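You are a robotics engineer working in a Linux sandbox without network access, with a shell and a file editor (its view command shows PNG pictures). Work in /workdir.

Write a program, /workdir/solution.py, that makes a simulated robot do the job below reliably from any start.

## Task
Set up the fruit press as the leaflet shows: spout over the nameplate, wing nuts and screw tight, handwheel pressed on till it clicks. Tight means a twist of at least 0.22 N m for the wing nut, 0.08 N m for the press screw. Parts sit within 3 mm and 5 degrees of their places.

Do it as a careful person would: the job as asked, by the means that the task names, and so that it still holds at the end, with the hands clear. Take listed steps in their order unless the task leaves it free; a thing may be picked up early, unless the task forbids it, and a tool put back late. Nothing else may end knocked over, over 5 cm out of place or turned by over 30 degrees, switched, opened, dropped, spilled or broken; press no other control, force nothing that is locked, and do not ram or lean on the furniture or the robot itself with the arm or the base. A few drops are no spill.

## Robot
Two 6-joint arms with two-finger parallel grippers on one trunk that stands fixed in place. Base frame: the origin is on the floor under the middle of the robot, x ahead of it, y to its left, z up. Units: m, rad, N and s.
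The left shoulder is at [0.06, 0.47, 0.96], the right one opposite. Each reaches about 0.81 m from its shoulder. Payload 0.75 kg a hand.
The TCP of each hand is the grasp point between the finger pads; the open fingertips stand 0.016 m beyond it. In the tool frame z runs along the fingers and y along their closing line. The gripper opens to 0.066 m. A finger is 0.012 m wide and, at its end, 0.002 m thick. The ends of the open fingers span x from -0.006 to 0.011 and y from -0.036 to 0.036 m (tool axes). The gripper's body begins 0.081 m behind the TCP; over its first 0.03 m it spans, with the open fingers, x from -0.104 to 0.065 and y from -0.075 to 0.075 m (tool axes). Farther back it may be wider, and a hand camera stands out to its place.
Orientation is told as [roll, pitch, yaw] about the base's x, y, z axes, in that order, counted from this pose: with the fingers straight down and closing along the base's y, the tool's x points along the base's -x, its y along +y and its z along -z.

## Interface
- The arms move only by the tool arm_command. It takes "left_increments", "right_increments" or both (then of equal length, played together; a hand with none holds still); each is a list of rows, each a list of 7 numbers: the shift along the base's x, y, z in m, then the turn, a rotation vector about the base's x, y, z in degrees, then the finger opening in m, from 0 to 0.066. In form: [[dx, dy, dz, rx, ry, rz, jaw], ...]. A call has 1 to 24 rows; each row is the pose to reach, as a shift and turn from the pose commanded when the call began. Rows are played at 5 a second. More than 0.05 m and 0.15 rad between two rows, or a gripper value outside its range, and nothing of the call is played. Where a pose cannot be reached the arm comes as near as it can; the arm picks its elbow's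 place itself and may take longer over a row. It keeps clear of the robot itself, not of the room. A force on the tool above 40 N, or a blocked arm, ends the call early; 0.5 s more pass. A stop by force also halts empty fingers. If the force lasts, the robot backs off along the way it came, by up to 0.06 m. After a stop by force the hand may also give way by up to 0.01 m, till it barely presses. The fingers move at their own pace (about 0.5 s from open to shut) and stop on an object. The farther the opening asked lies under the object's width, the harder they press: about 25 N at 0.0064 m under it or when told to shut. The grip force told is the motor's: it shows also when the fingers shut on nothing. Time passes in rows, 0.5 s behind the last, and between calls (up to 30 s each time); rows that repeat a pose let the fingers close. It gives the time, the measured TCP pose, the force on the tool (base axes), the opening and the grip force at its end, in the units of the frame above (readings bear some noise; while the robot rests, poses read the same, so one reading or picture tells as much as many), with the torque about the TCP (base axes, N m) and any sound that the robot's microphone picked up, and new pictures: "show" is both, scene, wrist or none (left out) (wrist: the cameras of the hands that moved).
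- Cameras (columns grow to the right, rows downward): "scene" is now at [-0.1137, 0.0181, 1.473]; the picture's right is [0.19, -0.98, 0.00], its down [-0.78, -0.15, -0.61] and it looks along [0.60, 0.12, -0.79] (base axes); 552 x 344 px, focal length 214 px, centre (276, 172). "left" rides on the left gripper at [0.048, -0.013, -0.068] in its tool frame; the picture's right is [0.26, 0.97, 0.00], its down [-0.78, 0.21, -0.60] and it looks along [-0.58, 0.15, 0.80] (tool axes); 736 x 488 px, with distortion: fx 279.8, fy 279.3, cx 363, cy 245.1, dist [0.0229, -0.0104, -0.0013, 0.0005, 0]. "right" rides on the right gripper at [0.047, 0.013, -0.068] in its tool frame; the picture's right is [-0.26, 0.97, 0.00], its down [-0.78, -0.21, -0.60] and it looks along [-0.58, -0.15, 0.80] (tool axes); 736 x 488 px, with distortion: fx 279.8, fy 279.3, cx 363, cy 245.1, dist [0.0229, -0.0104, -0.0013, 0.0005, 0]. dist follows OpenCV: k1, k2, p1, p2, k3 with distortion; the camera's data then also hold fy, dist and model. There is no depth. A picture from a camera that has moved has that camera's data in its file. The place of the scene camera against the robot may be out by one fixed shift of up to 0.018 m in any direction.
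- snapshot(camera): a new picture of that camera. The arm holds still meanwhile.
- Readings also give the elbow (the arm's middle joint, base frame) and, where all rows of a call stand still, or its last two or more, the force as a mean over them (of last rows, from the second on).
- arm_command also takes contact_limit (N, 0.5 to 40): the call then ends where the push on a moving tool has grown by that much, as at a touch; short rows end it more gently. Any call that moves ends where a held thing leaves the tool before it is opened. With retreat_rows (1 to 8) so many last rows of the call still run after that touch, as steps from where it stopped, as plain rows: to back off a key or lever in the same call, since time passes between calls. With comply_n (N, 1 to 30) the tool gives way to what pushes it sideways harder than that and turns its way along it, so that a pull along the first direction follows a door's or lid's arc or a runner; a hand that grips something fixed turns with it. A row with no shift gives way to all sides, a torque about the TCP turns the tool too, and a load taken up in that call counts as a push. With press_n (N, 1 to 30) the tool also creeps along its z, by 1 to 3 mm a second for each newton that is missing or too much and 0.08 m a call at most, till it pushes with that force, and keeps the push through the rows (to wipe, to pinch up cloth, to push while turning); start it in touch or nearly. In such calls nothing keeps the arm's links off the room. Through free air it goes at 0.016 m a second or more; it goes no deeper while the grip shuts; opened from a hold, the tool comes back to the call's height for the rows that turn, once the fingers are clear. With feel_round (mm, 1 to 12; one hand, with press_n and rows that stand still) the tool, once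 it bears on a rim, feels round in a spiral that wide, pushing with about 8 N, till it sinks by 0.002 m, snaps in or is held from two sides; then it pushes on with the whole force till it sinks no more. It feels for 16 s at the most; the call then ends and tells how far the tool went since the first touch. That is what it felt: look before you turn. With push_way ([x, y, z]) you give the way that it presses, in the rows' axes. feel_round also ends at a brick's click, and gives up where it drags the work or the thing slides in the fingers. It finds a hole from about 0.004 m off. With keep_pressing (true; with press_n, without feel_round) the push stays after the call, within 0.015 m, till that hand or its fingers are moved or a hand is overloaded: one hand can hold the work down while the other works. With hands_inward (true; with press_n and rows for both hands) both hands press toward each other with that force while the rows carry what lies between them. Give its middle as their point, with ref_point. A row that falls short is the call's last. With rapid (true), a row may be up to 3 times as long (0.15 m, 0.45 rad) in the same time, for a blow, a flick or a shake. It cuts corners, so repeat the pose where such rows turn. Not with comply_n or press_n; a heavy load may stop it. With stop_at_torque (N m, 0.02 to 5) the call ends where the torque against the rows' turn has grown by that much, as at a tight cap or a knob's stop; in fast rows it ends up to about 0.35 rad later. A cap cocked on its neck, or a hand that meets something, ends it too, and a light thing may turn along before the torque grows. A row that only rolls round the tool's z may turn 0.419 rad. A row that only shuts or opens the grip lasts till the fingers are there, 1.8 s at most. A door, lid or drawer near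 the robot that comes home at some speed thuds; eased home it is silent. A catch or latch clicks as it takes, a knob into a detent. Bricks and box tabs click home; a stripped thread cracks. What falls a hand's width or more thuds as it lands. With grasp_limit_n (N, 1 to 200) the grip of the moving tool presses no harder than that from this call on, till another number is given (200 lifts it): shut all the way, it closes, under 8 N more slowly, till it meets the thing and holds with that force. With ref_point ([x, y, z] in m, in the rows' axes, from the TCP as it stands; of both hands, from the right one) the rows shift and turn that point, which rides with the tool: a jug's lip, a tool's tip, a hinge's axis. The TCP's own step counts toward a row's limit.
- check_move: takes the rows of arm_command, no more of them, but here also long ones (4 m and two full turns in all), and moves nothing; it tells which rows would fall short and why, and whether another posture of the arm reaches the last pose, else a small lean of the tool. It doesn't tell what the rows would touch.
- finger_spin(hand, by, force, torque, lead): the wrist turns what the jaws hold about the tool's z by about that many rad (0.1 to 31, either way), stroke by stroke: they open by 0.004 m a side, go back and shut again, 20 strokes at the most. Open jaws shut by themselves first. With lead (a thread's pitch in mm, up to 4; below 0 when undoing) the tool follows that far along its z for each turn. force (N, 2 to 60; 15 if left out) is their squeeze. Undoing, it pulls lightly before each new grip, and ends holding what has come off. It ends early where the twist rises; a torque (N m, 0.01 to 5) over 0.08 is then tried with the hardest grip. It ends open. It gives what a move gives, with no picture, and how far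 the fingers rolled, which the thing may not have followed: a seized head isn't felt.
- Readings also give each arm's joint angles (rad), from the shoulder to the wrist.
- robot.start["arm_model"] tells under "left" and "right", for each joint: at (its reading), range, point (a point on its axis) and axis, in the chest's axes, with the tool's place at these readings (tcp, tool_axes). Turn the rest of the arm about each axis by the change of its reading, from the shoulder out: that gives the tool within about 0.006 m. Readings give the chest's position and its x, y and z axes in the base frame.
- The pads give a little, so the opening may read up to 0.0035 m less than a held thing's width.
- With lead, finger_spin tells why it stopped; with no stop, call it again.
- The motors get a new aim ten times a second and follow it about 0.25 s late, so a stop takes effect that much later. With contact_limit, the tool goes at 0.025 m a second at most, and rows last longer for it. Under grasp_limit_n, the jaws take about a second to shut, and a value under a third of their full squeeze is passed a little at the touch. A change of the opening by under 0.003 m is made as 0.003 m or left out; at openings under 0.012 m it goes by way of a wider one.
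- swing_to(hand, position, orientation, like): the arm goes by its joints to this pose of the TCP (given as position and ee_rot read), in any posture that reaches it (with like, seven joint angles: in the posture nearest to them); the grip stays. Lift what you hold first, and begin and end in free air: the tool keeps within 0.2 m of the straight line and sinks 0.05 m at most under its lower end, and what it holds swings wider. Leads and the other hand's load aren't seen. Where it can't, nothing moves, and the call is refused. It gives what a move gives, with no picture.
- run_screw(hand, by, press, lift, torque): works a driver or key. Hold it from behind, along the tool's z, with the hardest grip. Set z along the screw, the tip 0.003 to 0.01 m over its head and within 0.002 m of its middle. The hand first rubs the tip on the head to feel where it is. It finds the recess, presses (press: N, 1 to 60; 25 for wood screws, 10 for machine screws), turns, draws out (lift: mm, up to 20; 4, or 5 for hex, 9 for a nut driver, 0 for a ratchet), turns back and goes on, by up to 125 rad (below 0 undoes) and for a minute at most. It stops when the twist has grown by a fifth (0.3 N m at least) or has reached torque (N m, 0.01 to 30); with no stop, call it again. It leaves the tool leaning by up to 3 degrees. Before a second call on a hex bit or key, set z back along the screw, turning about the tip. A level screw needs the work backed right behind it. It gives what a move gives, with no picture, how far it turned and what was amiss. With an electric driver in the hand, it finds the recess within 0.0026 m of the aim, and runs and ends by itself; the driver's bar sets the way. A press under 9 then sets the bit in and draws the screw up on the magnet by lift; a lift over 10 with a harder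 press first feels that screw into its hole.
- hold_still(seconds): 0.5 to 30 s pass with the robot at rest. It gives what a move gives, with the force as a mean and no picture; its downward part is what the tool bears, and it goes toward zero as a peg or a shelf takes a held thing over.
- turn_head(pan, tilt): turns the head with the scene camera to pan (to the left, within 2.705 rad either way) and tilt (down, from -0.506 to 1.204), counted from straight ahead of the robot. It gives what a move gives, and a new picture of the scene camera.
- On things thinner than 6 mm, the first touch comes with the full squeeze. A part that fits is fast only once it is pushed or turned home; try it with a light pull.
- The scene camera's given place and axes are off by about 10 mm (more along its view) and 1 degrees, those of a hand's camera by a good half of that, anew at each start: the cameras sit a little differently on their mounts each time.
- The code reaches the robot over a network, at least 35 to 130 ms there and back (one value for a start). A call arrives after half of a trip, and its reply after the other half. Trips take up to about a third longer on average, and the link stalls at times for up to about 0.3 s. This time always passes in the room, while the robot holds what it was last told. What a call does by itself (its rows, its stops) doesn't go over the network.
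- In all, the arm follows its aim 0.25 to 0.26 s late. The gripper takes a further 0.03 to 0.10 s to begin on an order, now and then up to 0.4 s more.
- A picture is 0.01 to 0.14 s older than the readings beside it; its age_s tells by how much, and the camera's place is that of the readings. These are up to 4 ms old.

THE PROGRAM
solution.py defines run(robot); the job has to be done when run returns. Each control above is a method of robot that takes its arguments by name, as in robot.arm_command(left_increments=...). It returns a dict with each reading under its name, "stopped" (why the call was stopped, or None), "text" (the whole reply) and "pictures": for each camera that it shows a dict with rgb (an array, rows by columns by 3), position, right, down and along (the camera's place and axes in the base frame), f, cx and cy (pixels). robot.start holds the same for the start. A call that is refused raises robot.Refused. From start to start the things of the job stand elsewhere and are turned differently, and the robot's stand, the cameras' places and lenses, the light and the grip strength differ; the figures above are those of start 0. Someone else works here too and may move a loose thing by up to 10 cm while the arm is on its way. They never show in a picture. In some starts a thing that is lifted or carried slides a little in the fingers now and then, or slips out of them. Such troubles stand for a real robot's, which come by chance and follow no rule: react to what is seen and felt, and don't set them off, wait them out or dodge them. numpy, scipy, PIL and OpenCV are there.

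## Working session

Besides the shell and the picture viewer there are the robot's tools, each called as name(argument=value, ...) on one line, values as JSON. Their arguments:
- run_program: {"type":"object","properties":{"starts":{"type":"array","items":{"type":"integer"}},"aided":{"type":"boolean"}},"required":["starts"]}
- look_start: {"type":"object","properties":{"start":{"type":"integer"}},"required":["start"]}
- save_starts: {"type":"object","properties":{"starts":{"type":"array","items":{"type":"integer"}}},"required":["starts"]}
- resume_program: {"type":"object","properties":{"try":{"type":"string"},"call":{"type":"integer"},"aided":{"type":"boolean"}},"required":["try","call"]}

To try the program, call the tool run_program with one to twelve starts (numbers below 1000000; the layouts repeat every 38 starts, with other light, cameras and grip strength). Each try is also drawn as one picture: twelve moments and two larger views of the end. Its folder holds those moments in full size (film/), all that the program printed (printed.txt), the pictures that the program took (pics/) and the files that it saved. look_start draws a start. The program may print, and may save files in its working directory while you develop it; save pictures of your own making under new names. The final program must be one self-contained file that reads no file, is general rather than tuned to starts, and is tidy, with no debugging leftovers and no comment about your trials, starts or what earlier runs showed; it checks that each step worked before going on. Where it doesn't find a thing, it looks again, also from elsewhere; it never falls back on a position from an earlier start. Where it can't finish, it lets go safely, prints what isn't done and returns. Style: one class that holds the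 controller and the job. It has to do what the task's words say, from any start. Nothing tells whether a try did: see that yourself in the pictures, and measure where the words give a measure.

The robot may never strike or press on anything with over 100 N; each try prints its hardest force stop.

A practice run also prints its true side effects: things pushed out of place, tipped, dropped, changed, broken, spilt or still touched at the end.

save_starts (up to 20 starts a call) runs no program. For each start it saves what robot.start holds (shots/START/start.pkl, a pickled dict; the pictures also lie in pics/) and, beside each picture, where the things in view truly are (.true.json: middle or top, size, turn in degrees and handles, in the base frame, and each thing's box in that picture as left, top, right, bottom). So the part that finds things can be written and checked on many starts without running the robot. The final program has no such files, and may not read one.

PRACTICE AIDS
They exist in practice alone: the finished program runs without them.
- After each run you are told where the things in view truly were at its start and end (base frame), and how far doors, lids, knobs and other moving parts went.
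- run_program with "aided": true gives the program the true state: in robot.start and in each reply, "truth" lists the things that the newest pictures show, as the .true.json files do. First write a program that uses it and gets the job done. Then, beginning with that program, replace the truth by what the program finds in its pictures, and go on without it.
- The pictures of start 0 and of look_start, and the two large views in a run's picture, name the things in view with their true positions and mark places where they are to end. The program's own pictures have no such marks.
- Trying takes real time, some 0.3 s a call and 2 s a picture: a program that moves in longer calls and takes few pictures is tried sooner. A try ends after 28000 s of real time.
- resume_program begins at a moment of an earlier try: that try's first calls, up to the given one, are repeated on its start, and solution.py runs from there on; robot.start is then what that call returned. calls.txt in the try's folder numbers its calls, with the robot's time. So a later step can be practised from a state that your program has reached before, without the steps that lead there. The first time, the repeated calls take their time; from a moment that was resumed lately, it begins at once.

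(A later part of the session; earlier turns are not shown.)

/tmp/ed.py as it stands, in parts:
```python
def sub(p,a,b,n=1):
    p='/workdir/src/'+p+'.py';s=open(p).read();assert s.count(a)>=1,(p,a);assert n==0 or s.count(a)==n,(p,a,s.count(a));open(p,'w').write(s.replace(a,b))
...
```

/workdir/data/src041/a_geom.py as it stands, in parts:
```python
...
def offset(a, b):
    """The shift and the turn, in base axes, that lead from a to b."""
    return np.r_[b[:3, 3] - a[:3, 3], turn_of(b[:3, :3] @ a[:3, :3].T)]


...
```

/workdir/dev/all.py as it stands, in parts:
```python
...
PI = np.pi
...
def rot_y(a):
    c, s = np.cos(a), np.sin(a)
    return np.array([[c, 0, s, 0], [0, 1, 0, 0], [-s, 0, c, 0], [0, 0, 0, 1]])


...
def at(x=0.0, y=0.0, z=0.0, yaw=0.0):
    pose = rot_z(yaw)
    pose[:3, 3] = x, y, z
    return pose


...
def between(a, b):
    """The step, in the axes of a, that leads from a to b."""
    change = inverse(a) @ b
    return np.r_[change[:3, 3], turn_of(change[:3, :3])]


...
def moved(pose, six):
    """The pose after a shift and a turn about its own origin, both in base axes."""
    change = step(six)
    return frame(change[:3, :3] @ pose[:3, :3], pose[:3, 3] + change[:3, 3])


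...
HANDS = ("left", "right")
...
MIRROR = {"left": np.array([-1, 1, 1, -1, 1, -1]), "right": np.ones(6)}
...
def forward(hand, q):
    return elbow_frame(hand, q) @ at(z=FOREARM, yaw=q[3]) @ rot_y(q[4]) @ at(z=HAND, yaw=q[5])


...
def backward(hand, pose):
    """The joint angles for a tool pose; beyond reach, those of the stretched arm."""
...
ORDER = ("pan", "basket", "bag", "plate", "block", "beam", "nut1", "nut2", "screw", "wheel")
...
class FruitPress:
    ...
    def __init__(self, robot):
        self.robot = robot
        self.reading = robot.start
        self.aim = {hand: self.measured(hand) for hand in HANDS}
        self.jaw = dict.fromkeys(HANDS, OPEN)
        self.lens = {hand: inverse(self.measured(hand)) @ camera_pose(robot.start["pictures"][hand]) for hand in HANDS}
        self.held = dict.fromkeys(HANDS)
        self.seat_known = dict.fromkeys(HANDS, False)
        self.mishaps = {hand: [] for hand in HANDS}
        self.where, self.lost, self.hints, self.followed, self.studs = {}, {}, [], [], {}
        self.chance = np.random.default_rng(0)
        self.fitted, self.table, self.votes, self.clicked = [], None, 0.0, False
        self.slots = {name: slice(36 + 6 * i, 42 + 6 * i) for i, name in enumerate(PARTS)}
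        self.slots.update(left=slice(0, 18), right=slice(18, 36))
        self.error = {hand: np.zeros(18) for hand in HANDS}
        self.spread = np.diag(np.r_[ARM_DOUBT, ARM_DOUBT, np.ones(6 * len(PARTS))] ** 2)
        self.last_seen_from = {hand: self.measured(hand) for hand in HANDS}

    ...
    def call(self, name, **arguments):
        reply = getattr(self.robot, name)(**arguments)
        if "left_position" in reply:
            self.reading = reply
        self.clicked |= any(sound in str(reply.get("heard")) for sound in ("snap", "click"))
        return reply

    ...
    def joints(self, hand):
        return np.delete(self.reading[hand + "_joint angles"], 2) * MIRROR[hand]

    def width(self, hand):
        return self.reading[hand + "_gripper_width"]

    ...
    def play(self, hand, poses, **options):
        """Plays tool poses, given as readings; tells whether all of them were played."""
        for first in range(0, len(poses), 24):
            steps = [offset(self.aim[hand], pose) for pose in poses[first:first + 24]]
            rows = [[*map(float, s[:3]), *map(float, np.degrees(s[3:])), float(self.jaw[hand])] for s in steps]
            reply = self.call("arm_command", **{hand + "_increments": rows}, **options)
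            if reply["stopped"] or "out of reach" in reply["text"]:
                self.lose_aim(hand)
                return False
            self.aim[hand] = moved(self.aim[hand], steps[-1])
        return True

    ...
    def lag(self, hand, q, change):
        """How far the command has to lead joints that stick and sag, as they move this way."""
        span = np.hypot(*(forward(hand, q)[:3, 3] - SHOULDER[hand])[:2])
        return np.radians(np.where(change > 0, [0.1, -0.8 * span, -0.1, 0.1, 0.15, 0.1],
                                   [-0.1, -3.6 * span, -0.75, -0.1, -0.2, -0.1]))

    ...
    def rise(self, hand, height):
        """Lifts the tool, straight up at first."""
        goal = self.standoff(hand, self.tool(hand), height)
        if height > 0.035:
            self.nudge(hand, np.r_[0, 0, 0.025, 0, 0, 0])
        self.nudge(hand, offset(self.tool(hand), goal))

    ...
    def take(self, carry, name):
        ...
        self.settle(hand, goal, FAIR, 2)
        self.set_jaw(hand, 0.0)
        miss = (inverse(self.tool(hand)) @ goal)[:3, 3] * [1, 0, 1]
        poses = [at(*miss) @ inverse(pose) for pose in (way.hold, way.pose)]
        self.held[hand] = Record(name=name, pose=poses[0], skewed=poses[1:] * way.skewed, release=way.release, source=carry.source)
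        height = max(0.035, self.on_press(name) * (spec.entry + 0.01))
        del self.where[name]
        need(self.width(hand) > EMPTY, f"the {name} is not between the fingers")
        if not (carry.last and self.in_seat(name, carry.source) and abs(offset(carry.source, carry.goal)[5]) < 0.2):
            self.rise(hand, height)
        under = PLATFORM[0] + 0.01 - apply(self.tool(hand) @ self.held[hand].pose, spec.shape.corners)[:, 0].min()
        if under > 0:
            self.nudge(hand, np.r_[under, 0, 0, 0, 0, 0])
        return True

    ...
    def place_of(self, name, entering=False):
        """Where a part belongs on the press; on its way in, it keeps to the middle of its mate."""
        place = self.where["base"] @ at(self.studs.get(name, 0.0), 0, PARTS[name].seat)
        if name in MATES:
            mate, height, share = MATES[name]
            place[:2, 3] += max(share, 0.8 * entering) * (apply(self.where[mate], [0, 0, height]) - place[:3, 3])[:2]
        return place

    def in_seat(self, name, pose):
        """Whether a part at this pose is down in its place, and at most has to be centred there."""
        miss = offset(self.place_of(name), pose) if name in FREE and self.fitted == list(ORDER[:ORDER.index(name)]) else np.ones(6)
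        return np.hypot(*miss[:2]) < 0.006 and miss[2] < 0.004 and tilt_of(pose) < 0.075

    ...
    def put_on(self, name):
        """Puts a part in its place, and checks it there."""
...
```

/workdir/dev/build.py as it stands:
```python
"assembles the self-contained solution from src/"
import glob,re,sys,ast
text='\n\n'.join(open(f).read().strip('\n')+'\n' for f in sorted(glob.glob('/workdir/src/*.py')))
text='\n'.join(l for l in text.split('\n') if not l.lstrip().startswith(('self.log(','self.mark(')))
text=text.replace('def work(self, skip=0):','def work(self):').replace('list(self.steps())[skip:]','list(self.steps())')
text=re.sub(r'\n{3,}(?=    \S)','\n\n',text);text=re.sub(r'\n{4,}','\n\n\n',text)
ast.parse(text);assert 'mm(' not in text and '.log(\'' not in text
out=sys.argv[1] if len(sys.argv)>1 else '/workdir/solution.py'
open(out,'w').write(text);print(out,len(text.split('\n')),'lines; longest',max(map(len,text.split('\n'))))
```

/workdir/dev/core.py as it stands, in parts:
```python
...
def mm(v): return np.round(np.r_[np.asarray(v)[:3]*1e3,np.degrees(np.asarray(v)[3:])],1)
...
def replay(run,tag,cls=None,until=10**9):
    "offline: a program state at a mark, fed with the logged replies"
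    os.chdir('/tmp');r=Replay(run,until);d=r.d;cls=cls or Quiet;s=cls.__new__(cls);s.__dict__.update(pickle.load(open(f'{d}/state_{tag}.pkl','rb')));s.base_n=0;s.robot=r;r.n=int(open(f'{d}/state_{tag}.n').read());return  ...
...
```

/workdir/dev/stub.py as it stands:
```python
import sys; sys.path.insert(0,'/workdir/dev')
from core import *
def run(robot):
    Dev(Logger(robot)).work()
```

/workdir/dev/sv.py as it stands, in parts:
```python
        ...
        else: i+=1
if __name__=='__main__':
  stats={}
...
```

```bash
cd /workdir; cat src/f_tow.py; cat src/c_cam.py
```

```text
    # ------------------------------------------------------------ drawing the base within reach

    def span(self, point, hands=HANDS):
        return min(np.hypot(*(point - SHOULDER[hand])[:2]) for hand in hands)

    def nearest(self, point):
        return min(HANDS, key=lambda hand: self.span(point, [hand]))

    def out_of_reach(self, base):
        """By how much the worst of the studs and the middle is too far for an upright hand."""
        return max(self.span(apply(base, [side, 0, 0])) for side in (-0.1, 0.0, 0.1)) - UPRIGHT_REACH

    def jut(self, base):
        """By how much the base's corners jut out over the table's front edge."""
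        return self.table[0][0] - base[0, 3] + np.abs(base[0, :2]) @ (0.129, 0.079)

    def overhang(self, base):
        """By how much the base stands too far to the front: for the robot's platform, or to rest firmly on the table."""
        front = self.table[0][0]
        return max(self.jut(base) + PLATFORM[0] + 0.015 - front, front - base[0, 3] + max(0.06, 0.085 * abs(base[0, 0])))

    def next_pull(self, base, goal):
        """The post that has the farther way to go, and the next stretch of that way."""
        ways = {side: apply(goal, [side, 0, 0]) - apply(base, [side, 0, 0]) for side in (-0.1, 0.1)}
        side = max(ways, key=lambda key: (self.span(apply(base, [key, 0, 0])) < 0.73, np.linalg.norm(ways[key])))
        return side, ways[side] * [1, 1, 0] * min(1, 0.07 / (np.linalg.norm(ways[side]) + 1e-9))

    def towed(self, base, side, way):
        """The poses that the base passes as one post is drawn along a way."""
        poses, count = [base], int(np.linalg.norm(way) / 0.02) + 1
        for _ in range(count):
            turn = side * (poses[-1][:3, 1] @ way) / count / (0.12**2 + side**2)
            poses.append(at(*way / count) @ poses[-1] @ at(side, yaw=turn) @ at(-side))
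        return poses[1:]

    def tow_way(self, goal):
        """The poses that the base passes on its way to a goal."""
        poses = [self.where["base"]]
        while len(poses) < 80 and np.linalg.norm(self.next_pull(poses[-1], goal)[1]) > 0.008:
            poses += self.towed(poses[-1], *self.next_pull(poses[-1], goal))
        return poses

    def in_way(self, poses):
        """The things that the base would come near in passing these poses."""
        backs, names = np.array([inverse(pose)[:2] for pose in poses]), []
        for name in [name for name in self.where if name != "base"]:
            rim = backs[..., :3] @ apply(self.where[name], PARTS[name].footprint).T + backs[..., 3:]
            gaps = np.linalg.norm(np.maximum(np.abs(rim) - [[0.129], [0.079]], 0), axis=1).min(1)
            if gaps.min() < min(0.015, gaps[0] - 0.003):
                names.append(name)
        return names

    def boxed_in(self, goal):
        """The things that could hardly be taken any more from beside a press at the goal."""
        names = []
        for name in ORDER:
            if np.linalg.norm(offset(goal, self.where[name])[:2]) < 0.32:
                poses, every = self.alike(name, self.where[name]), list(itertools.product(HANDS, range(len(PARTS[name].grasps))))
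                later = np.vstack([self.obstacles("base", *ORDER[:ORDER.index(name) + 1]), self.press_before(name, goal)])
                before, after = (min([np.inf] + [hold.cost for hold in self.holds(name, poses, 0.03, points, every, True).values()])
                                 for points in (self.obstacles(name), later))
                if after > max(before + 1, 2.5):
                    names.append(name)
        return names

    def rehearse(self, goal):
        """How hard the carries would be with the base at a goal, worked out on a copy of what is known."""
        plan, costs = copy.copy(self), []
        plan.where, plan.fitted = dict(self.where), []
        for base in (self.where["base"], goal):
            plan.where["base"] = base
            for name in dict.fromkeys(plan.boxed_in(goal) + plan.in_way(plan.tow_way(goal))):
                carry = plan.plan_carry(name, [], plan.tow_way(goal))
                if carry.cost < np.inf:
                    plan.where[name] = carry.goal
                    costs.append(carry.cost)
            if plan.in_way(plan.tow_way(goal)):
                return np.inf
        for name in ORDER:
            if name == NUTS[0]:
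                plan.share_studs()
            costs.append(min(plan.plan_carry(name, plan.goals(name)).cost, 50))
            plan.where[name] = plan.place_of(name)
            plan.fitted.append(name)
        self.log('REHEARSE', mm(offset(self.where['base'], goal))[[0, 1, 5]], np.round(costs, 1))
        return np.maximum(np.array(costs) - 2, 0).sum()

    def tow_goals(self):
        """Places for the base within reach, with the work of getting it there; the easiest first."""
        base, options = self.where["base"], []
        grid = itertools.product(np.arange(0.28, 0.56, 0.01), np.arange(-0.2, 0.26, 0.015), np.arange(-10, 11) * PI / 18)
        for goal in [base] + [at(x, y, TABLE, yaw_of(base) + yaw) for x, y, yaw in grid]:
            if self.overhang(goal) < 0.01 * (goal is base) and self.out_of_reach(goal) < -0.008:
                ways = [np.linalg.norm(apply(goal, [side, 0, 0]) - apply(base, [side, 0, 0])) for side in STUDS]
                lopsided = max(self.span(goal[:3, 3], [hand]) - span for hand, span in zip(HANDS, (0.62, 0.58)))
                cost = 0.5 * sum(ways) + 0.1 * (goal is not base) + 0.1 * goal[0, 0] ** 2
                cost += np.maximum([lopsided, self.jut(goal), self.out_of_reach(goal) + 0.025], 0) @ (6, 1, 6)
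                options.append(Record(cost=cost, goal=goal, checked=False))
        queue = [(option.cost, k) for k, option in enumerate(options)]
        heapq.heapify(queue)
        while queue:
            cost, k = heapq.heappop(queue)
            if options[k].checked:
                yield cost, options[k].goal
                continue
            poses, options[k].checked = self.tow_way(options[k].goal), True
            if np.linalg.norm(offset(poses[-1], options[k].goal)[:2]) < 0.01 and max(map(self.overhang, poses)) < 0.012:
                names = self.in_way(poses)
                if "holder" not in names:
                    heapq.heappush(queue, (cost + 0.15 * (len(names) + ("pan" in names)), k))

    def plan_tow(self):
        """The place for the base that takes the least work, now and later."""
        best, tried = Record(cost=np.inf), []
        for cost, goal in self.tow_goals():
            if cost + 0.25 > best.cost or len(tried) >= (6 if best.cost < 2 else 20):
                break
            if all((np.abs(offset(goal, other)) > (0.03, 0.04, 1, 1, 1, 0.25)).any() for other in tried):
                tried.append(goal)
                best = min(best, Record(cost=cost + 0.05 * self.rehearse(goal), goal=goal), key=lambda option: option.cost)
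        need(best.cost < np.inf, "there is no place within reach for the base")
        return best.goal

    def plan_pull(self, side, way):
        """The hand and the tool pose that hold a post best over a stretch."""
        base, options = self.where["base"], []
        cloud = PARTS["base"].shape.cloud
        cloud = cloud[(np.hypot(cloud[:, 0] - side, cloud[:, 1]) > 0.01) | (cloud[:, 2] > 0.13)]
        loose, end = self.obstacles("base"), self.towed(base, side, way)[-1]
        for hand, height, turn, lean in itertools.product(HANDS, (0.075, 0.1), np.arange(-3, 4) * 0.35, (0.85, 1.0, 1.15, 1.3)):
            spot = apply(base, [side, 0, height])
            pose = pointing(spot, self.bearing(hand, spot) + turn, lean) @ at(-0.002, 0, 0.01)
            stations = (pose @ at(z=-0.06), pose, at(*way) @ pose)
            cost = max(self.strain(hand, station, 0.0) for station in stations) + 0.3 * abs(turn) + 10 * height
            options.append((cost, hand, stations))
        for cost, hand, stations in sorted(options, key=lambda option: option[0]):
            if cost < np.inf and all(
                    min(self.clearance(station, 0.05, np.vstack([loose, apply(place, cloud)])), self.headroom(station, 0.05)) > 0.008
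                    for station, place in zip(stations, (base, base, end))):
                return hand, inverse(base) @ stations[1]
        return None, None

    def drag(self, hand, way):
        """Draws what the hand holds along the table, leading the soft arm a little more with each move."""
        goal = at(*way) @ self.tool(hand)
        for _ in range(14):
            miss, now = offset(self.tool(hand), goal), self.measured(hand)
            left = miss[:3] @ unit(way)
            if left < 0.006 or self.width(hand) < 0.01 or np.linalg.norm(self.force(hand)) > 32:
                break
            miss[:3] -= unit(way) * max(left - 0.02, 0)
            lead = backward(hand, moved(now, miss)) - backward(hand, now)
            self.push(hand, offset(self.aim[hand], forward(hand, backward(hand, self.aim[hand]) + lead)))
        self.relax(hand)

    def pull(self, side, way):
        """Takes the base by a post, draws that along a way, and sees where the base has got to."""
        hand, grip = self.plan_pull(side, way)
        need(hand, "there is no way to hold a post of the base")
        self.stand_by(hand)
        self.jaw[hand] = 0.05
        self.travel(hand, self.where["base"] @ grip @ at(z=-0.06))
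        view = self.picture(hand)
        need(self.sight(hand, view, "base").good, "the base is not where it was")
        self.check_neighbours(hand, view, "base")
        self.settle(hand, self.where["base"] @ grip @ at(z=-0.04), 2 * FAIR, 1)
        self.settle(hand, self.where["base"] @ grip, 2 * FAIR, 2)
        self.set_jaw(hand, 0.0)
        start = self.tool(hand)
        self.drag(hand, way)
        drawn = offset(start, self.tool(hand))[:3] * [1, 1, 0]
        self.log('PULLED', hand, side, way, drawn, self.width(hand))
        poses = self.towed(self.where["base"], side, drawn)[::-1] + [self.where["base"]]
        self.set_jaw(hand, 0.05)
        self.nudge(hand, offset(self.tool(hand), self.tool(hand) @ at(z=-0.06)))
        need(self.sight_among(hand, self.picture(hand), "base", poses, [0.008, 0.01, 0.0005, 0.002, 0.002, 0.08]),
             "the base is not where it should have got to")

    def clear_for(self, goal):
        """Lays aside what a press at the goal would box in, as far as that can be reached."""
        for name in self.boxed_in(goal):
            poses = self.tow_way(goal)
            if self.plan_carry(name, [], poses).cost < np.inf:
                self.fetch(name, [], poses)

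    def tow(self):
        """Clears the way and draws the empty base to where upright hands reach all of it."""
        self.find_missing()
        goal = self.plan_tow()
        self.log('TOW', mm(offset(self.where['base'], goal)))
        self.clear_for(goal)
        for _ in range(25):
            self.find_missing()
            side, way = self.next_pull(self.where["base"], goal)
            if self.out_of_reach(self.where["base"]) < 0 and np.linalg.norm(way) < 0.02:
                return self.clear_for(self.where["base"])
            poses = self.tow_way(goal)
            for name in self.in_way(poses)[:1]:
                need(name != "holder", "the holder stands in the base's way")
                self.fetch(name, [], poses)
                break
            else:
                self.pull(side, way)
        need(False, "the base does not get within reach")

# ---------------------------------------------------------------- pictures


def camera_pose(picture):
    u, _, v = np.linalg.svd(np.array([picture["right"], picture["down"], picture["along"]]).T)
    return frame(u @ v, picture["position"])


def prepare(picture, gain=1.0):
    """A picture as brightness and two colour contrasts, with its lens."""
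    rgb = np.asarray(picture["rgb"], np.float32)
    r, g, b = cv2.split(rgb * gain)
    tones = cv2.GaussianBlur(cv2.merge([(r + g + b) / 3, (r - g) * 1.2, ((r + g) / 2 - b) * 1.2]), (0, 0), 0.6)
    smooth = cv2.GaussianBlur(tones, (0, 0), 1.0)
    gx, gy = cv2.Sobel(smooth, -1, 1, 0) / 8, cv2.Sobel(smooth, -1, 0, 1) / 8
    xx, xy, yy = (gx * gx).sum(2), (gx * gy).sum(2), (gy * gy).sum(2)
    return Record(rgb=rgb, tones=tones, anchored=False, grain=np.dstack([xx - yy, 2 * xy]) / (xx + yy + 16)[..., None],
                  slope=np.sqrt(xx + yy), focal=np.array([picture["f"], picture["fy"]]),
                  centre=np.array([picture["cx"], picture["cy"]]), lens=np.array(picture["dist"], float))


def suited(view, name):
    """The picture as it suits a part: the bright steel of the screw has only faint edges."""
    return view.keen if name == "screw" else view


def project(view, points):
    depth = np.maximum(points[..., 2], 1e-4)
    x, y, k = points[..., 0] / depth, points[..., 1] / depth, view.lens
    r = np.minimum(x * x + y * y, 3.0)
    gain = 1 + r * (k[0] + r * (k[1] + r * k[4]))
    return np.stack([x * gain + 2 * k[2] * x * y + k[3] * (r + 2 * x * x),
                     y * gain + k[2] * (r + 2 * y * y) + 2 * k[3] * x * y], -1) * view.focal + view.centre


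def rays(view, pixels):
    matrix = np.array([[view.focal[0], 0, view.centre[0]], [0, view.focal[1], view.centre[1]], [0, 0, 1]])
    flat = cv2.undistortPoints(np.array(pixels, float).reshape(-1, 1, 2), matrix, view.lens).reshape(-1, 2)
    return np.c_[flat, np.ones(len(flat))]


def sample(image, pixels, border=cv2.BORDER_REPLICATE):
    return cv2.remap(image, pixels.astype(np.float32), None, cv2.INTER_LINEAR, borderMode=border)


def commonest(colours):
    """The middle one of the colours that have the commonest hue."""
    hues = np.diff(np.log(colours + 1))
    tree = cKDTree(hues)
    return np.median(colours[max(tree.query_ball_point(hues[::len(hues) // 200 + 1], 0.04), key=len)], 0)


def in_sight(view, points):
    """Which points, given in the camera's frame, lie within the picture."""
    pixels = project(view, points)
    return (points[..., 2] > 0.01) & ((pixels > 3) & (pixels < np.array(view.rgb.shape[1::-1]) - 4)).all(-1)


def visible_edges(view, shape, pose, others=()):
    """Indices, points, pixels and normals of the edges that show; poses are in the camera's frame."""
    eye = inverse(pose)[:3, 3]
    edges = contour(shape, eye)
    index = np.flatnonzero(np.isfinite(edges[:, 0]))
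    index = index[in_sight(view, apply(pose, edges[index, :3]))]
    index = index[~hidden(shape, edges[index, :3], eye, -0.0002)]
    for other, other_pose in others:
        back = inverse(other_pose)
        index = index[~hidden(other, apply(back @ pose, edges[index, :3]), back[:3, 3], 0.0007)]
    points = edges[index, :3]
    pixels = project(view, apply(pose, points))
    along = project(view, apply(pose, points + edges[index, 3:] * 1e-4)) - pixels
    along /= np.linalg.norm(along, axis=1, keepdims=True) + 1e-12
    return index, points, pixels, along[:, ::-1] * [-1, 1]


def nearest_edges(view, pixels, normals, reach):
    """For each pixel, how far along its normal the likeliest edge lies, and how much to trust it."""
    steps = np.arange(-reach - 1, reach + 1.01, 0.5)
    spots = pixels[:, None] + steps[:, None] * normals[:, None]
    profile = sum(sample(view.tones, spots + k * normals[:, None, ::-1] * [1, -1]) for k in (-1, 0, 1)) / 3
    slope = np.linalg.norm(profile[:, 2:] - profile[:, :-2], axis=2)
    middle, steps = slope[:, 1:-1], steps[2:-2]
    peak = (middle >= slope[:, :-2]) & (middle > slope[:, 2:])
    best = (peak * np.minimum(middle, 20 + 0.2 * middle) * np.exp(-((steps / reach) ** 2))).argmax(1)
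    row = np.arange(len(best))
    a, b, c = slope[row, best], slope[row, best + 1], slope[row, best + 2]
    found = peak[row, best]
    return steps[best] + found * 0.25 * (a - c) / np.minimum(a - 2 * b + c, -1e-6), found * np.clip((b - 2) / 6, 0, 1)


def edge_rates(view, pose, points, normals):
    """How each edge point moves along its normal as the shape steps in its own frame."""
    seen = apply(pose, points)
    pixels = project(view, seen)
    rate = np.stack([((project(view, seen + 1e-5 * axis) - pixels) * normals).sum(1) for axis in pose[:3, :3].T], 1)
    return pixels, np.c_[rate, np.cross(points, rate)] / 1e-5


def agreement(view, pixels, normals):
    """How well the picture's grain runs along an outline, for each of its placings."""
    nx, ny = normals.T
    return (sample(view.grain, pixels, cv2.BORDER_CONSTANT) * np.c_[nx * nx - ny * ny, 2 * nx * ny]).sum(2).mean(1)


def fit_edges(view, shape, pose, prior, information, others=(), reaches=(6, 4, 3, 2, 2)):
    """Draws the shape onto the picture's edges; gives its pose, how well it matches and how sure that is."""
    for reach in reaches:
        index, points, pixels, normals = visible_edges(view, shape, pose, others)
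        if len(points) < 12:
            return Record(pose=pose, score=0.0, count=0, share=0.0, likeness=0.0)
        gap, trust = nearest_edges(view, pixels, normals, reach)
        targets = pixels + gap[:, None] * normals
        for width in (0.5, 0.3, 0.22, 0.22):
            pixels, rates = edge_rates(view, pose, points, normals)
            miss = ((targets - pixels) * normals).sum(1)
            weight = trust / (1 + (miss / (width * reach)) ** 2) ** 2
            total = (rates.T * weight) @ rates + information
            pose = pose @ step(np.linalg.solve(total, (rates.T * weight) @ miss - information @ between(prior, pose)))
    slack = 0.4 * reach * np.maximum(1, 0.15 / apply(pose, points)[:, 2])
    eye = inverse(pose)[:3, 3]
    edges = contour(shape, eye)[:, :3]
    whole = np.sum(~hidden(shape, edges[np.isfinite(edges[:, 0])], eye, -0.0002))
    return Record(pose=pose, information=total, score=np.mean(trust * (np.abs(miss) < slack)), count=len(points),
                  share=len(points) / whole, likeness=agreement(view, pixels[None], normals)[0])


def best_steps(view, shape, pose, spread, others=()):
    """Lets swarms of small steps within the spread find where the shape's edges meet the picture's; the best first."""
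    _, points, pixels, normals = (part[::2] for part in visible_edges(view, shape, pose, others))
    if len(points) < 12:
        return []
    scale, (nx, ny) = np.linalg.cholesky(spread), normals.T[..., None]
    rates = edge_rates(view, pose, points, normals)[1] @ scale
    offsets = np.arange(-64, 65)
    spots = pixels[:, None] + offsets[:, None] * normals[:, None]
    slope, grain = sample(view.slope, spots, cv2.BORDER_CONSTANT), sample(view.grain, spots)
    edges = (slope == cv2.dilate(slope, np.ones((1, 3)))) * np.clip(slope / 3, 0, 1)
    edges *= np.maximum(grain[..., 0] * (nx * nx - ny * ny) + grain[..., 1] * 2 * nx * ny, 0)
    chance = np.random.default_rng(0)
    swarms = chance.normal(0, 1.3, (8, 10, 6))
    for stride in np.geomspace(0.8, 0.06, 12):
        swarms = swarms.repeat(8, 1) + chance.normal(0, stride, (8, 80, 6))
        blur = np.maximum(0.5 * stride * np.linalg.norm(rates, axis=1), 1.0)[:, None]
        near = np.max([np.roll(edges, k, 1) * np.exp(-0.5 * (k / blur) ** 2) for k in range(-12, 13)], 0)
        merit = near[np.arange(len(near)), np.clip(swarms @ rates.T + 64.5, 0, 128).astype(int)].mean(2)
        merit -= 0.002 * (swarms**2).sum(2)
        swarms = np.take_along_axis(swarms, np.argsort(-merit)[:, :10, None], 1)
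    return [pose @ step(scale @ swarms[k, 0]) for k in np.argsort(-merit.max(1))[:2]]


def best_shift(view, shape, pose, radius, others=()):
    """Slides the shape's outline over the picture; gives the pose at which it matches best, and how well."""
    _, _, pixels, normals = visible_edges(view, shape, pose, others)
    if len(pixels) < 12:
        return pose, 0.0
    thin = max(1, len(pixels) // 150)
    shifts = np.mgrid[-radius:radius + 1:2, -radius:radius + 1:2].reshape(2, -1).T
    match = agreement(view, pixels[::thin] + shifts[:, None], normals[::thin])
    a, b = rays(view, [pixels.mean(0), pixels.mean(0) + shifts[match.argmax()]])
    return step(np.r_[0, 0, 0, np.cross(unit(a), unit(b))]) @ pose, float(match.max())


def fit_part(view, name, prior, spread, others, thorough=True):
    """Fits a part within the spread about a pose; a thorough fit tries more starts where the first leaves doubt."""
    def fit_from(start, reaches):
        fit = fit_edges(view, shape, start, prior, information, others, np.maximum(reaches, 2 * PARTS[name].rough))
        fit.surprise = np.sqrt(between(prior, fit.pose) @ information @ between(prior, fit.pose))
        return fit

    view, shape, information = suited(view, name), PARTS[name].shape, np.linalg.inv(spread)
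    blur = 280 * np.sqrt(np.linalg.eigvalsh(spread[:3, :3])[-1]) / np.linalg.norm(prior[:3, 3])
    start = best_shift(view, shape, prior, int(min(3 * blur, 70)), others)[0] if blur > 1.5 else prior
    best = fit_from(start, (10, 8, 6, 4, 3, 2, 2) if blur > 8 else (5, 4, 3, 2, 2))
    for again in (False, True):
        if thorough and (0.45 < best.score < 0.72 if again else best.score < 0.9):
            starts = best_steps(view, shape, best.pose if again else prior, spread, others)
            best = max([best] + [fit_from(start, (4, 3, 2, 2)) for start in starts], key=lambda fit: fit.score - 0.015 * fit.surprise)
    return best
```

```bash
cd /workdir; python3 - <<'E'
import sys; sys.path.insert(0,'/workdir/dev')
from ed import *
sub('f_skill','''        if not (carry.last and self.in_seat(name, carry.source) and abs(offset(carry.source, carry.goal)[5]) < 0.2):
            self.rise(hand, height)
        under =''','''        if carry.last and self.in_seat(name, carry.source) and abs(offset(carry.source, carry.goal)[5]) < 0.2:
            return True
        self.rise(hand, height)
        under =''')
E
python3 dev/build.py /tmp/sol_test.py && python3 -m pyflakes /tmp/sol_test.py 2>&1 | head; cat src/a_geom.py | head -150; cp dev/stub.py solution.py; cp -r src data/src042
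```

```text
/tmp/sol_test.py 2055 lines; longest 137
python3.13: No module named pyflakes
"""Sets up the fruit press with two soft arms and their hand cameras.

Every part has a small geometric model.  Fitting a model to the edges in a picture gives the part's pose; a
Kalman filter turns those fits into the places of the parts and into a calibration of both arms.
"""
import copy
import functools
import heapq
import itertools
from types import SimpleNamespace as Record

import cv2
import numpy as np
from scipy.spatial import ConvexHull, cKDTree
from scipy.spatial.transform import Rotation

PI = np.pi
MM = 0.001
TABLE = 0.74
OPEN = 0.066
EYE = np.eye(4)
UP = np.array([0.0, 0.0, 1.0])


def need(condition, trouble):
    """Breaks off the present attempt unless the condition holds."""
    if not condition:
        raise RuntimeError(trouble)


# ---------------------------------------------------------------- poses


def unit(v):
    return np.asarray(v, float) / (np.linalg.norm(v) + 1e-12)


def wrap(angle, period=2 * PI):
    return (angle + period / 2) % period - period / 2


def rot_x(a):
    c, s = np.cos(a), np.sin(a)
    return np.array([[1, 0, 0, 0], [0, c, -s, 0], [0, s, c, 0], [0, 0, 0, 1]])


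def rot_y(a):
    c, s = np.cos(a), np.sin(a)
    return np.array([[c, 0, s, 0], [0, 1, 0, 0], [-s, 0, c, 0], [0, 0, 0, 1]])


def rot_z(a):
    c, s = np.cos(a), np.sin(a)
    return np.array([[c, -s, 0, 0], [s, c, 0, 0], [0, 0, 1, 0], [0, 0, 0, 1]])


def at(x=0.0, y=0.0, z=0.0, yaw=0.0):
    pose = rot_z(yaw)
    pose[:3, 3] = x, y, z
    return pose


def frame(axes, origin):
    pose = np.eye(4)
    pose[:3, :3], pose[:3, 3] = axes, origin
    return pose


def inverse(pose):
    return frame(pose[:3, :3].T, -pose[:3, :3].T @ pose[:3, 3])


def apply(pose, points):
    return np.asarray(points) @ pose[:3, :3].T + pose[:3, 3]


def step(six):
    """The pose of a shift and a rotation vector."""
    return frame(cv2.Rodrigues(np.array(six[3:], float))[0], six[:3])


def carried(pose):
    """How a small step in a frame reads in a frame that has this pose in the first."""
    back, (x, y, z) = pose[:3, :3].T, pose[:3, 3]
    return np.block([[back, back @ [[0, z, -y], [-z, 0, x], [y, -x, 0]]], [np.zeros((3, 3)), back]])


def turn_of(axes):
    return Rotation.from_matrix(axes).as_rotvec()


def between(a, b):
    """The step, in the axes of a, that leads from a to b."""
    change = inverse(a) @ b
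    return np.r_[change[:3, 3], turn_of(change[:3, :3])]


def offset(a, b):
    """The shift and the turn, in base axes, that lead from a to b."""
    return np.r_[b[:3, 3] - a[:3, 3], turn_of(b[:3, :3] @ a[:3, :3].T)]


def moved(pose, six):
    """The pose after a shift and a turn about its own origin, both in base axes."""
    change = step(six)
    return frame(change[:3, :3] @ pose[:3, :3], pose[:3, 3] + change[:3, 3])


def raised(pose, height):
    return at(z=height) @ pose


def yaw_of(pose):
    return np.arctan2(pose[1, 0] - pose[0, 1], pose[0, 0] + pose[1, 1])


def tilt_of(pose):
    return np.arccos(np.clip(pose[2, 2], -1, 1))


def pointing(position, azimuth, lean=0.0, spin=0.0):
    """A tool pose with the fingers down, leaning toward the azimuth and spun about its own z."""
    return at(*position, azimuth) @ rot_y(PI - lean) @ rot_z(spin)


# ---------------------------------------------------------------- arms

HANDS = ("left", "right")
SHOULDER = {"left": np.array([0.06, 0.47, 0.96]), "right": np.array([0.06, -0.47, 0.96])}
MIRROR = {"left": np.array([-1, 1, 1, -1, 1, -1]), "right": np.ones(6)}
UPPER_ARM, ELBOW_BEND, FOREARM, HAND = np.hypot(0.06, 0.3), np.arctan2(0.06, 0.3), 0.3, 0.1997
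LOWEST = np.array([-1.9, -1.7, 0.3, -2.0, 0.25, -2.85])
HIGHEST = np.array([1.9, 1.15, 2.9, 2.0, 2.1, 2.85])


def elbow_frame(hand, q):
    return at(*SHOULDER[hand], q[0]) @ rot_y(q[1]) @ at(0.06, 0, 0.3) @ rot_y(q[2])


def forward(hand, q):
    return elbow_frame(hand, q) @ at(z=FOREARM, yaw=q[3]) @ rot_y(q[4]) @ at(z=HAND, yaw=q[5])


def forearm_clearance(hand, q, points):
    """How far the forearm keeps from those of the points that are high enough to matter."""
    x, y, z = apply(inverse(elbow_frame(hand, q)), points[points[:, 2] > TABLE + 0.1]).T
    return np.sqrt(x**2 + y**2 + (z - np.clip(z, 0, FOREARM)) ** 2).min(initial=1.0) - 0.035


def backward(hand, pose):
```

```bash
cd /workdir; cat dev/harness.py; ls runs/041_start247 | grep state | head -40; sed -n 150,280p src/a_geom.py
```

```text
import pickle,cv2,numpy as np,time,traceback
np.set_printoptions(precision=4,suppress=True,linewidth=170)
class Logger:
    "robot proxy: logs all calls for offline replay"
    def __init__(s,robot):
        s._r=robot;s.Refused=robot.Refused;s.start=robot.start;s.log=[];s.truth={};s._f=open('log.pkl','wb');s.n=-1;s._note('start',{},robot.start)
    def _note(s,name,kw,r):
        s.n+=1;r=dict(r);pics=r.get('pictures') or {}
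        for c,p in pics.items(): cv2.imwrite(f'im{s.n:04d}_{c}.png',p['rgb'][:,:,::-1])
        r['pictures']={c:{k:v for k,v in p.items() if k!='rgb'} for c,p in pics.items()}
        pickle.dump((name,kw,r),s._f);s._f.flush()
    def __getattr__(s,name):
        def f(**kw):
            r=getattr(s._r,name)(**kw);s._note(name,kw,r);return r
        return f
def readlog(run):
    import glob
    d=glob.glob(f'/workdir/runs/{run}*')[0];L=[]
    with open(d+'/log.pkl','rb') as f:
        try:
            while 1: L.append(pickle.load(f))
        except EOFError: pass
    return d,L
def withpics(d,L,n):
    r=dict(L[n][2]);r['pictures']={c:{**p,'rgb':cv2.imread(f'{d}/im{n:04d}_{c}.png')[:,:,::-1].copy()} for c,p in r['pictures'].items()};return r
class End(BaseException): pass
class Replay:
    class Refused(Exception): pass
    def __init__(s,run,until=10**9): s.d,s.L=readlog(run);s.n=0;s.until=until;s.start=withpics(s.d,s.L,0)
    def __getattr__(s,name):
        def f(**kw):
            s.n+=1
            if s.n>=len(s.L) or s.n>s.until: raise End()
            if s.L[s.n][0]!=name: print('DIVERGED at',s.n,name,s.L[s.n][0]);raise End()
            return withpics(s.d,s.L,s.n)
        return f
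NAMES={'press base':'base','juice pan':'pan','slatted basket':'basket','apple pulp bag':'bag','pressing plate':'plate','thrust block':'block','press beam':'beam','wing nut':'nut','press screw':'screw','handwheel':'wheel','screw holder':'holder'}
def mosaic(ims,out='/workdir/dev/v.png',cols=3):
    H=max(i.shape[0] for i in ims);W=max(i.shape[1] for i in ims)
    ims=[cv2.copyMakeBorder(i,0,H-i.shape[0],0,W-i.shape[1],cv2.BORDER_CONSTANT) for i in ims]
    while len(ims)%cols: ims.append(ims[0]*0)
    cv2.imwrite(out,np.vstack([np.hstack(ims[i:i+cols]) for i in range(0,len(ims),cols)]))
def overlay(rgb,pixels,scale=2,box=None,label='',centre=None):
    im=cv2.resize(rgb[:,:,::-1],None,fx=scale,fy=scale,interpolation=cv2.INTER_CUBIC)
    for u in pixels: cv2.circle(im,tuple(((u+.5)*scale*8-4).astype(int)),7,(0,255,0),-1,cv2.LINE_AA,3)
    if box:
        c=np.array(centre)*scale if centre is not None else (pixels.min(0)+pixels.max(0))/2*scale if len(pixels) else np.array([300,200])
        im=cv2.getRectSubPix(im,box,tuple(map(float,c)))
    im=cv2.rotate(im,cv2.ROTATE_180);cv2.putText(im,str(label),(3,14),0,.5,(0,255,255),1);return im
state_bagp.n
state_bagp.pkl
state_basketp.n
state_basketp.pkl
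state_beamp.n
state_beamp.pkl
state_blockp.n
state_blockp.pkl
state_homep.n
state_homep.pkl
state_nameplatef.n
state_nameplatef.pkl
state_nut1p.n
state_nut1p.pkl
state_nut1t.n
state_nut1t.pkl
state_nut2p.n
state_nut2p.pkl
state_nut2t.n
state_nut2t.pkl
state_panp.n
state_panp.pkl
state_partsf.n
state_partsf.pkl
state_platep.n
state_platep.pkl
state_reachd.n
state_reachd.pkl
state_screwp.n
state_screwp.pkl
state_screwt.n
state_screwt.pkl
state_wheelp.n
state_wheelp.pkl
state_withdraww.n
state_withdraww.pkl
def backward(hand, pose):
    """The joint angles for a tool pose; beyond reach, those of the stretched arm."""
    wrist = pose[:3, 3] - HAND * pose[:3, 2] - SHOULDER[hand]
    elbow = np.arccos(np.clip((wrist @ wrist - UPPER_ARM**2 - FOREARM**2) / (2 * UPPER_ARM * FOREARM), -1, 1))
    upper = np.arctan2(np.hypot(*wrist[:2]), wrist[2])
    upper -= np.arctan2(FOREARM * np.sin(elbow), UPPER_ARM + FOREARM * np.cos(elbow))
    waist = np.arctan2(wrist[1], wrist[0])
    rest = (rot_z(waist) @ rot_y(upper + elbow)).T[:3, :3] @ pose[:3, :3]
    return np.array([waist, upper - ELBOW_BEND, elbow + ELBOW_BEND, np.arctan2(rest[1, 2], rest[0, 2]),
                     np.arccos(np.clip(rest[2, 2], -1, 1)), np.arctan2(rest[2, 1], -rest[2, 0])])


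def leeway(q):
    """How far the joints are from their limits, the stretched elbow and the straight wrist (rad)."""
    return min((q - LOWEST).min(), (HIGHEST - q).min(), q[2] - ELBOW_BEND - 0.42)


# ---------------------------------------------------------------- shapes (given in mm)


def line(a, b, count, pose=EYE):
    a, b = apply(pose, np.array([a, b]) * MM)
    share = (np.arange(count) + 1.0) / (count + 1)
    return [("edge", np.c_[a + share[:, None] * (b - a), np.tile(unit(b - a), (count, 1))])]


def around(count, gap=0.0):
    """Angles all round, but for a gap of this half angle toward -y."""
    return gap - PI / 2 + (np.arange(count) + 0.5) / count * (2 * PI - 2 * gap)


def ring(radius, z, count, pose=EYE, gap=0.0):
    c, s = np.cos(around(count, gap)), np.sin(around(count, gap))
    points = apply(pose, np.c_[radius * c, radius * s, np.full(count, z)] * MM)
    return [("edge", np.c_[points, np.c_[-s, c, 0 * c] @ pose[:3, :3].T])]


def solid(corners, pose=EYE):
    return [("solid", apply(pose, np.array(corners) * MM))]


def box(x, y, z, pose=EYE):
    return solid(list(itertools.product(x, y, z)), pose)


def flank(r0, z0, r1, z1, count, pose=EYE):
    """The outline of a cone or cylinder, which depends on where it is seen from."""
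    return [("flank", (r0 * MM, z0 * MM, r1 * MM, z1 * MM, count, pose))]


def lathe(profile, count, pose=EYE):
    """A convex turned body from (radius, z) pairs, with so many outline points on each stretch."""
    angle = np.arange(16) * PI / 8
    body = solid([(r * np.cos(a), r * np.sin(a), z) for r, z in profile for a in angle], pose)
    return body + [item for a, b in zip(profile, profile[1:]) if count for item in flank(*a, *b, count, pose)]


def bulge(profile, count, gap=0.0):
    """A round edge that runs through the profile's outermost point as the eye sees it; with radii below 0, the innermost."""
    return [("bulge", (np.array(profile) * MM, around(count, gap) + PI * (profile[0][0] < 0)))]


def tube(inner, outer, z0, z1, gap=0.0):
    bounds = np.linspace(gap - PI / 2, 1.5 * PI - gap, 17)
    return [("solid", np.array([(r * np.cos(a), r * np.sin(a), z) for r in (inner / 0.981, outer)
                                for a in pair for z in (z0, z1)]) * MM) for pair in zip(bounds, bounds[1:])]


def outline(corners, counts, pose=EYE):
    """Edges from corner to corner, round a face."""
    pairs = zip(corners, corners[1:] + corners[:1], itertools.cycle(counts))
    return [item for a, b, count in pairs if count for item in line(a, b, count, pose)]


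def model(items):
    def of(kind):
        return [value for key, value in items if key == kind]

    faces, cloud = [], []
    for corners in of("solid"):
        hull = ConvexHull(corners)
        faces.append(hull.equations[np.unique(hull.equations.round(4), axis=0, return_index=True)[1]])
        for a, b in corners[np.unique(np.sort(hull.simplices[:, [0, 1, 1, 2, 2, 0]].reshape(-1, 2)), axis=0)]:
            cloud.append(np.linspace(a, b, int(np.linalg.norm(b - a) / 0.004) + 2))
    cloud = np.vstack(cloud)
    cloud = cloud[np.unique((cloud / 0.004).round(), axis=0, return_index=True)[1]]
    return Record(edges=np.vstack(of("edge") + [np.zeros((0, 6))]), flanks=of("flank"), bulges=of("bulge"),
                  cloud=cloud, corners=np.vstack(of("solid")), faces=np.vstack(faces).astype(np.float32),
                  first=np.cumsum([0] + [len(f) for f in faces[:-1]]))


def distance(shape, points):
    """How far each point is outside the shape, at the least."""
    beyond = points.astype(np.float32) @ shape.faces[:, :3].T + shape.faces[:, 3]
    return np.maximum.reduceat(beyond, shape.first, 1).min(1)


def hidden(shape, points, eye, margin):
    """Which points the shape, grown by the margin, hides from the eye."""
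    if not len(points):
        return np.zeros(0, bool)
    normals = shape.faces[:, :3].T
    beyond = points.astype(np.float32) @ normals + shape.faces[:, 3] - np.float32(margin)
    rate = (eye - points).astype(np.float32) @ normals
    reach = -beyond / np.where(np.abs(rate) < 1e-9, np.float32(1e-9), rate)
    enter = np.maximum.reduceat(np.where(rate < 0, reach, 0), shape.first, 1)
    leave = np.minimum.reduceat(np.where(rate >= 0, reach, 1), shape.first, 1)
    return (np.maximum(enter, 0) < np.minimum(leave, 1)).any(1)


def contour(shape, eye):
    """Points and directions of all edges and outlines, for an eye given in the shape's frame."""
    pieces = [shape.edges]
    for r0, z0, r1, z1, count, pose in shape.flanks:
        seen = (eye - pose[:3, 3]) @ pose[:3, :3]
        cosine = (r0 + (r1 - r0) / (z1 - z0) * (seen[2] - z0)) / max(np.hypot(*seen[:2]), 1e-9)
        share = (np.arange(count)[:, None] + 1.0) / (count + 1) if abs(cosine) < 1 else np.full((count, 1), np.nan)
        for side in (1, -1):
            angle = np.arctan2(seen[1], seen[0]) + side * np.arccos(np.clip(cosine, -1, 1))
            a, b = apply(pose, [(r * np.cos(angle), r * np.sin(angle), z) for r, z in ((r0, z0), (r1, z1))])
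            pieces.append(np.c_[a + share * (b - a), np.tile(unit(b - a), (count, 1))])
    for profile, angle in shape.bulges:
        c, s = np.cos(angle), np.sin(angle)
        out = np.arctan2(profile[:, 0] - (eye[0] * c + eye[1] * s)[:, None], eye[2] - profile[:, 1])
        r, z = profile[out.argmax(1)].T
        pieces.append(np.c_[r * c, r * s, z, -s, c, 0 * c])
    return np.vstack(pieces)
```

```bash
cd /workdir/dev; cat > smoke.py <<'E'
"ideal robot with stubbed vision: exercises the code paths"
from core import *
class Ideal:
    class Refused(Exception): pass
    def __init__(r): r.n=0
    def bind(r,s): r.s=s;r.aim=dict(s.aim)
    def reply(r):
        s=r.s;d=dict(s.reading);d['stopped']=None;d['text']='';d['heard']=None;r.n+=1
        for h in HANDS:
            T=r.aim[h];q=backward(h,T);T=forward(h,q-(s.lag(h,q,1)+s.lag(h,q,-1))/2);q=backward(h,T)
            d[h+'_position']=T[:3,3];d[h+'_ee_rot']=Rotation.from_matrix((T@rot_y(PI))[:3,:3]).as_euler('xyz');d[h+'_joint angles']=np.insert(q*MIRROR[h],2,0)
            d[h+'_force']=np.zeros(3);d[h+'_gripper_width']=max(s.jaw[h],.02)
        return d
    def arm_command(r,**k):
        for h in HANDS:
            if h+'_increments' in k:
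                row=np.array(k[h+'_increments'][-1]);r.aim[h]=moved(r.s.aim[h],np.r_[row[:3],np.radians(row[3:6])])
        return r.reply()
class Blind(Quiet):
    def picture(s,hand): return Record()
    def sight(s,hand,view,name,*a): return Record(good=True,score=.9,count=100,share=1.)
    def check_hold(s,hand,view): return Record(score=.9)
    def check_neighbours(s,*a): pass
def blind(run,tag,cls=Blind):
    s=replay(run,tag,cls);s.robot=Ideal();s.robot.bind(s);s.__dict__.setdefault('followed',[]);s.__dict__.setdefault('chance',np.random.default_rng(0));return s
if __name__=='__main__':
    s=blind('041_start247','nameplatef');s.verbose=False
    for n in ORDER[:6]:
        try: s.put_on(n)
        except RuntimeError as e:
            print(n,e,mm(between(s.place_of(n),s.where[n])) if n in s.where else '');s.where[n]=s.place_of(n);s.fitted.append(n)
        print(n,s.robot.n,mm(between(s.place_of(n),s.where[n])))
        if n=='plate':
            s.fitted.pop();s.where[n]=at(.004)@s.where[n];s.verbose=True;s.put_on(n);s.verbose=False
E
time python3 smoke.py
```

```text
pan the pan does not sit in its place [-4.  -0.2 -8.8 -0.3  1.   0.1]
pan 33 [0. 0. 0. 0. 0. 0.]
basket 66 [  0.5  -1.5  -4.9  -0.8   0.4 150. ]
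bag the bag does not sit in its place [  3.5  -1.8  -7.8  -1.1   0.2 119.8]
bag 101 [0. 0. 0. 0. 0. 0.]
plate 137 [  -1.7    0.5   -6.8   -0.8    0.1 -119.7]
137 SEATED plate [  -1.2    4.5   -6.8   -0.8    0.1 -119.7] 0.5118465866952707
140 SEATED plate [  -1.2    4.5   -6.8   -0.8    0.1 -119.7] 0.5118465866952707
141 SEATED plate [  -1.2    4.5   -6.8   -0.8    0.1 -119.7] 0.5118465866952707
142 SEATED plate [  -1.2    4.5   -6.8   -0.8    0.1 -119.7] 0.5118465866952707
142 PLAN plate right last 0.21 lean 0.0 drawback 0.0 2.1 s
147 settle False 3 [-1.   1.1 13.6  0.6 -0.3  0.2] -> [-0.2 -2.3 -9.  -0.7  0.5  0. ]
149 descend 2 [-0.2 -2.1 -4.6 -0.4  0.3  0. ] [0. 0. 0.]
151 settle False 2 [-0.2 -2.1 -4.6 -0.4  0.3  0. ] -> [-0.6 -2.8 -9.  -0.7  0.5  0. ]
156 descend 1 [-0.7 -1.7 -2.4 -0.6  0.7 -0.2] [0. 0. 0.]
157 descend 1 [-1.4 -0.6 -3.4 -0.4  0.3  0.3] [0. 0. 0.]
163 settle False 6 [-1.4 -0.6 -3.4 -0.4  0.3  0.3] -> [-2.1 -1.7 -8.8 -0.9  0.6  0. ]
164 descend 1 [-0.5 -1.4 -1.9 -0.2  0.4  0. ] [0. 0. 0.]
165 descend 1 [-2.1 -1.5 -6.4 -0.7  0.5  0.1] [0. 0. 0.]
165 descend 0 [-2.7 -1.6 -0.4 -0.7  0.5  0.1] [0. 0. 0.]
176 SEATED plate [  2.6  -3.5  -7.8  -1.5   0.5 135. ] 1.3349947948532013
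177 SEATED plate [  2.6  -3.5  -7.8  -1.5   0.5 135. ] 1.3349947948532013
178 SEATED plate [  2.6  -3.5  -7.8  -1.5   0.5 135. ] 1.3349947948532013
179 SEATED plate [  2.6  -3.5  -7.8  -1.5   0.5 135. ] 1.3349947948532013Traceback (most recent call last):
  File "/workdir/dev/smoke.py", line 34, in <module>
    s.fitted.pop();s.where[n]=at(.004)@s.where[n];s.verbose=True;s.put_on(n);s.verbose=False
                                                                 ~~~~~~~~^^^
  File "/workdir/dev/all.py", line 1878, in put_on
    need(self.seated(hand, name, proud), f"the {name} does not sit in its place")
    ~~~~^^^^^^^^^^^^^^^^^^^^^^^^^^^^^^^^^^^^^^^^^^^^^^^^^^^^^^^^^^^^^^^^^^^^^^^^^
  File "/workdir/dev/all.py", line 28, in need
    raise RuntimeError(trouble)
RuntimeError: the plate does not sit in its place

real	0m18.666s
user	0m22.102s
sys	0m0.123s
```

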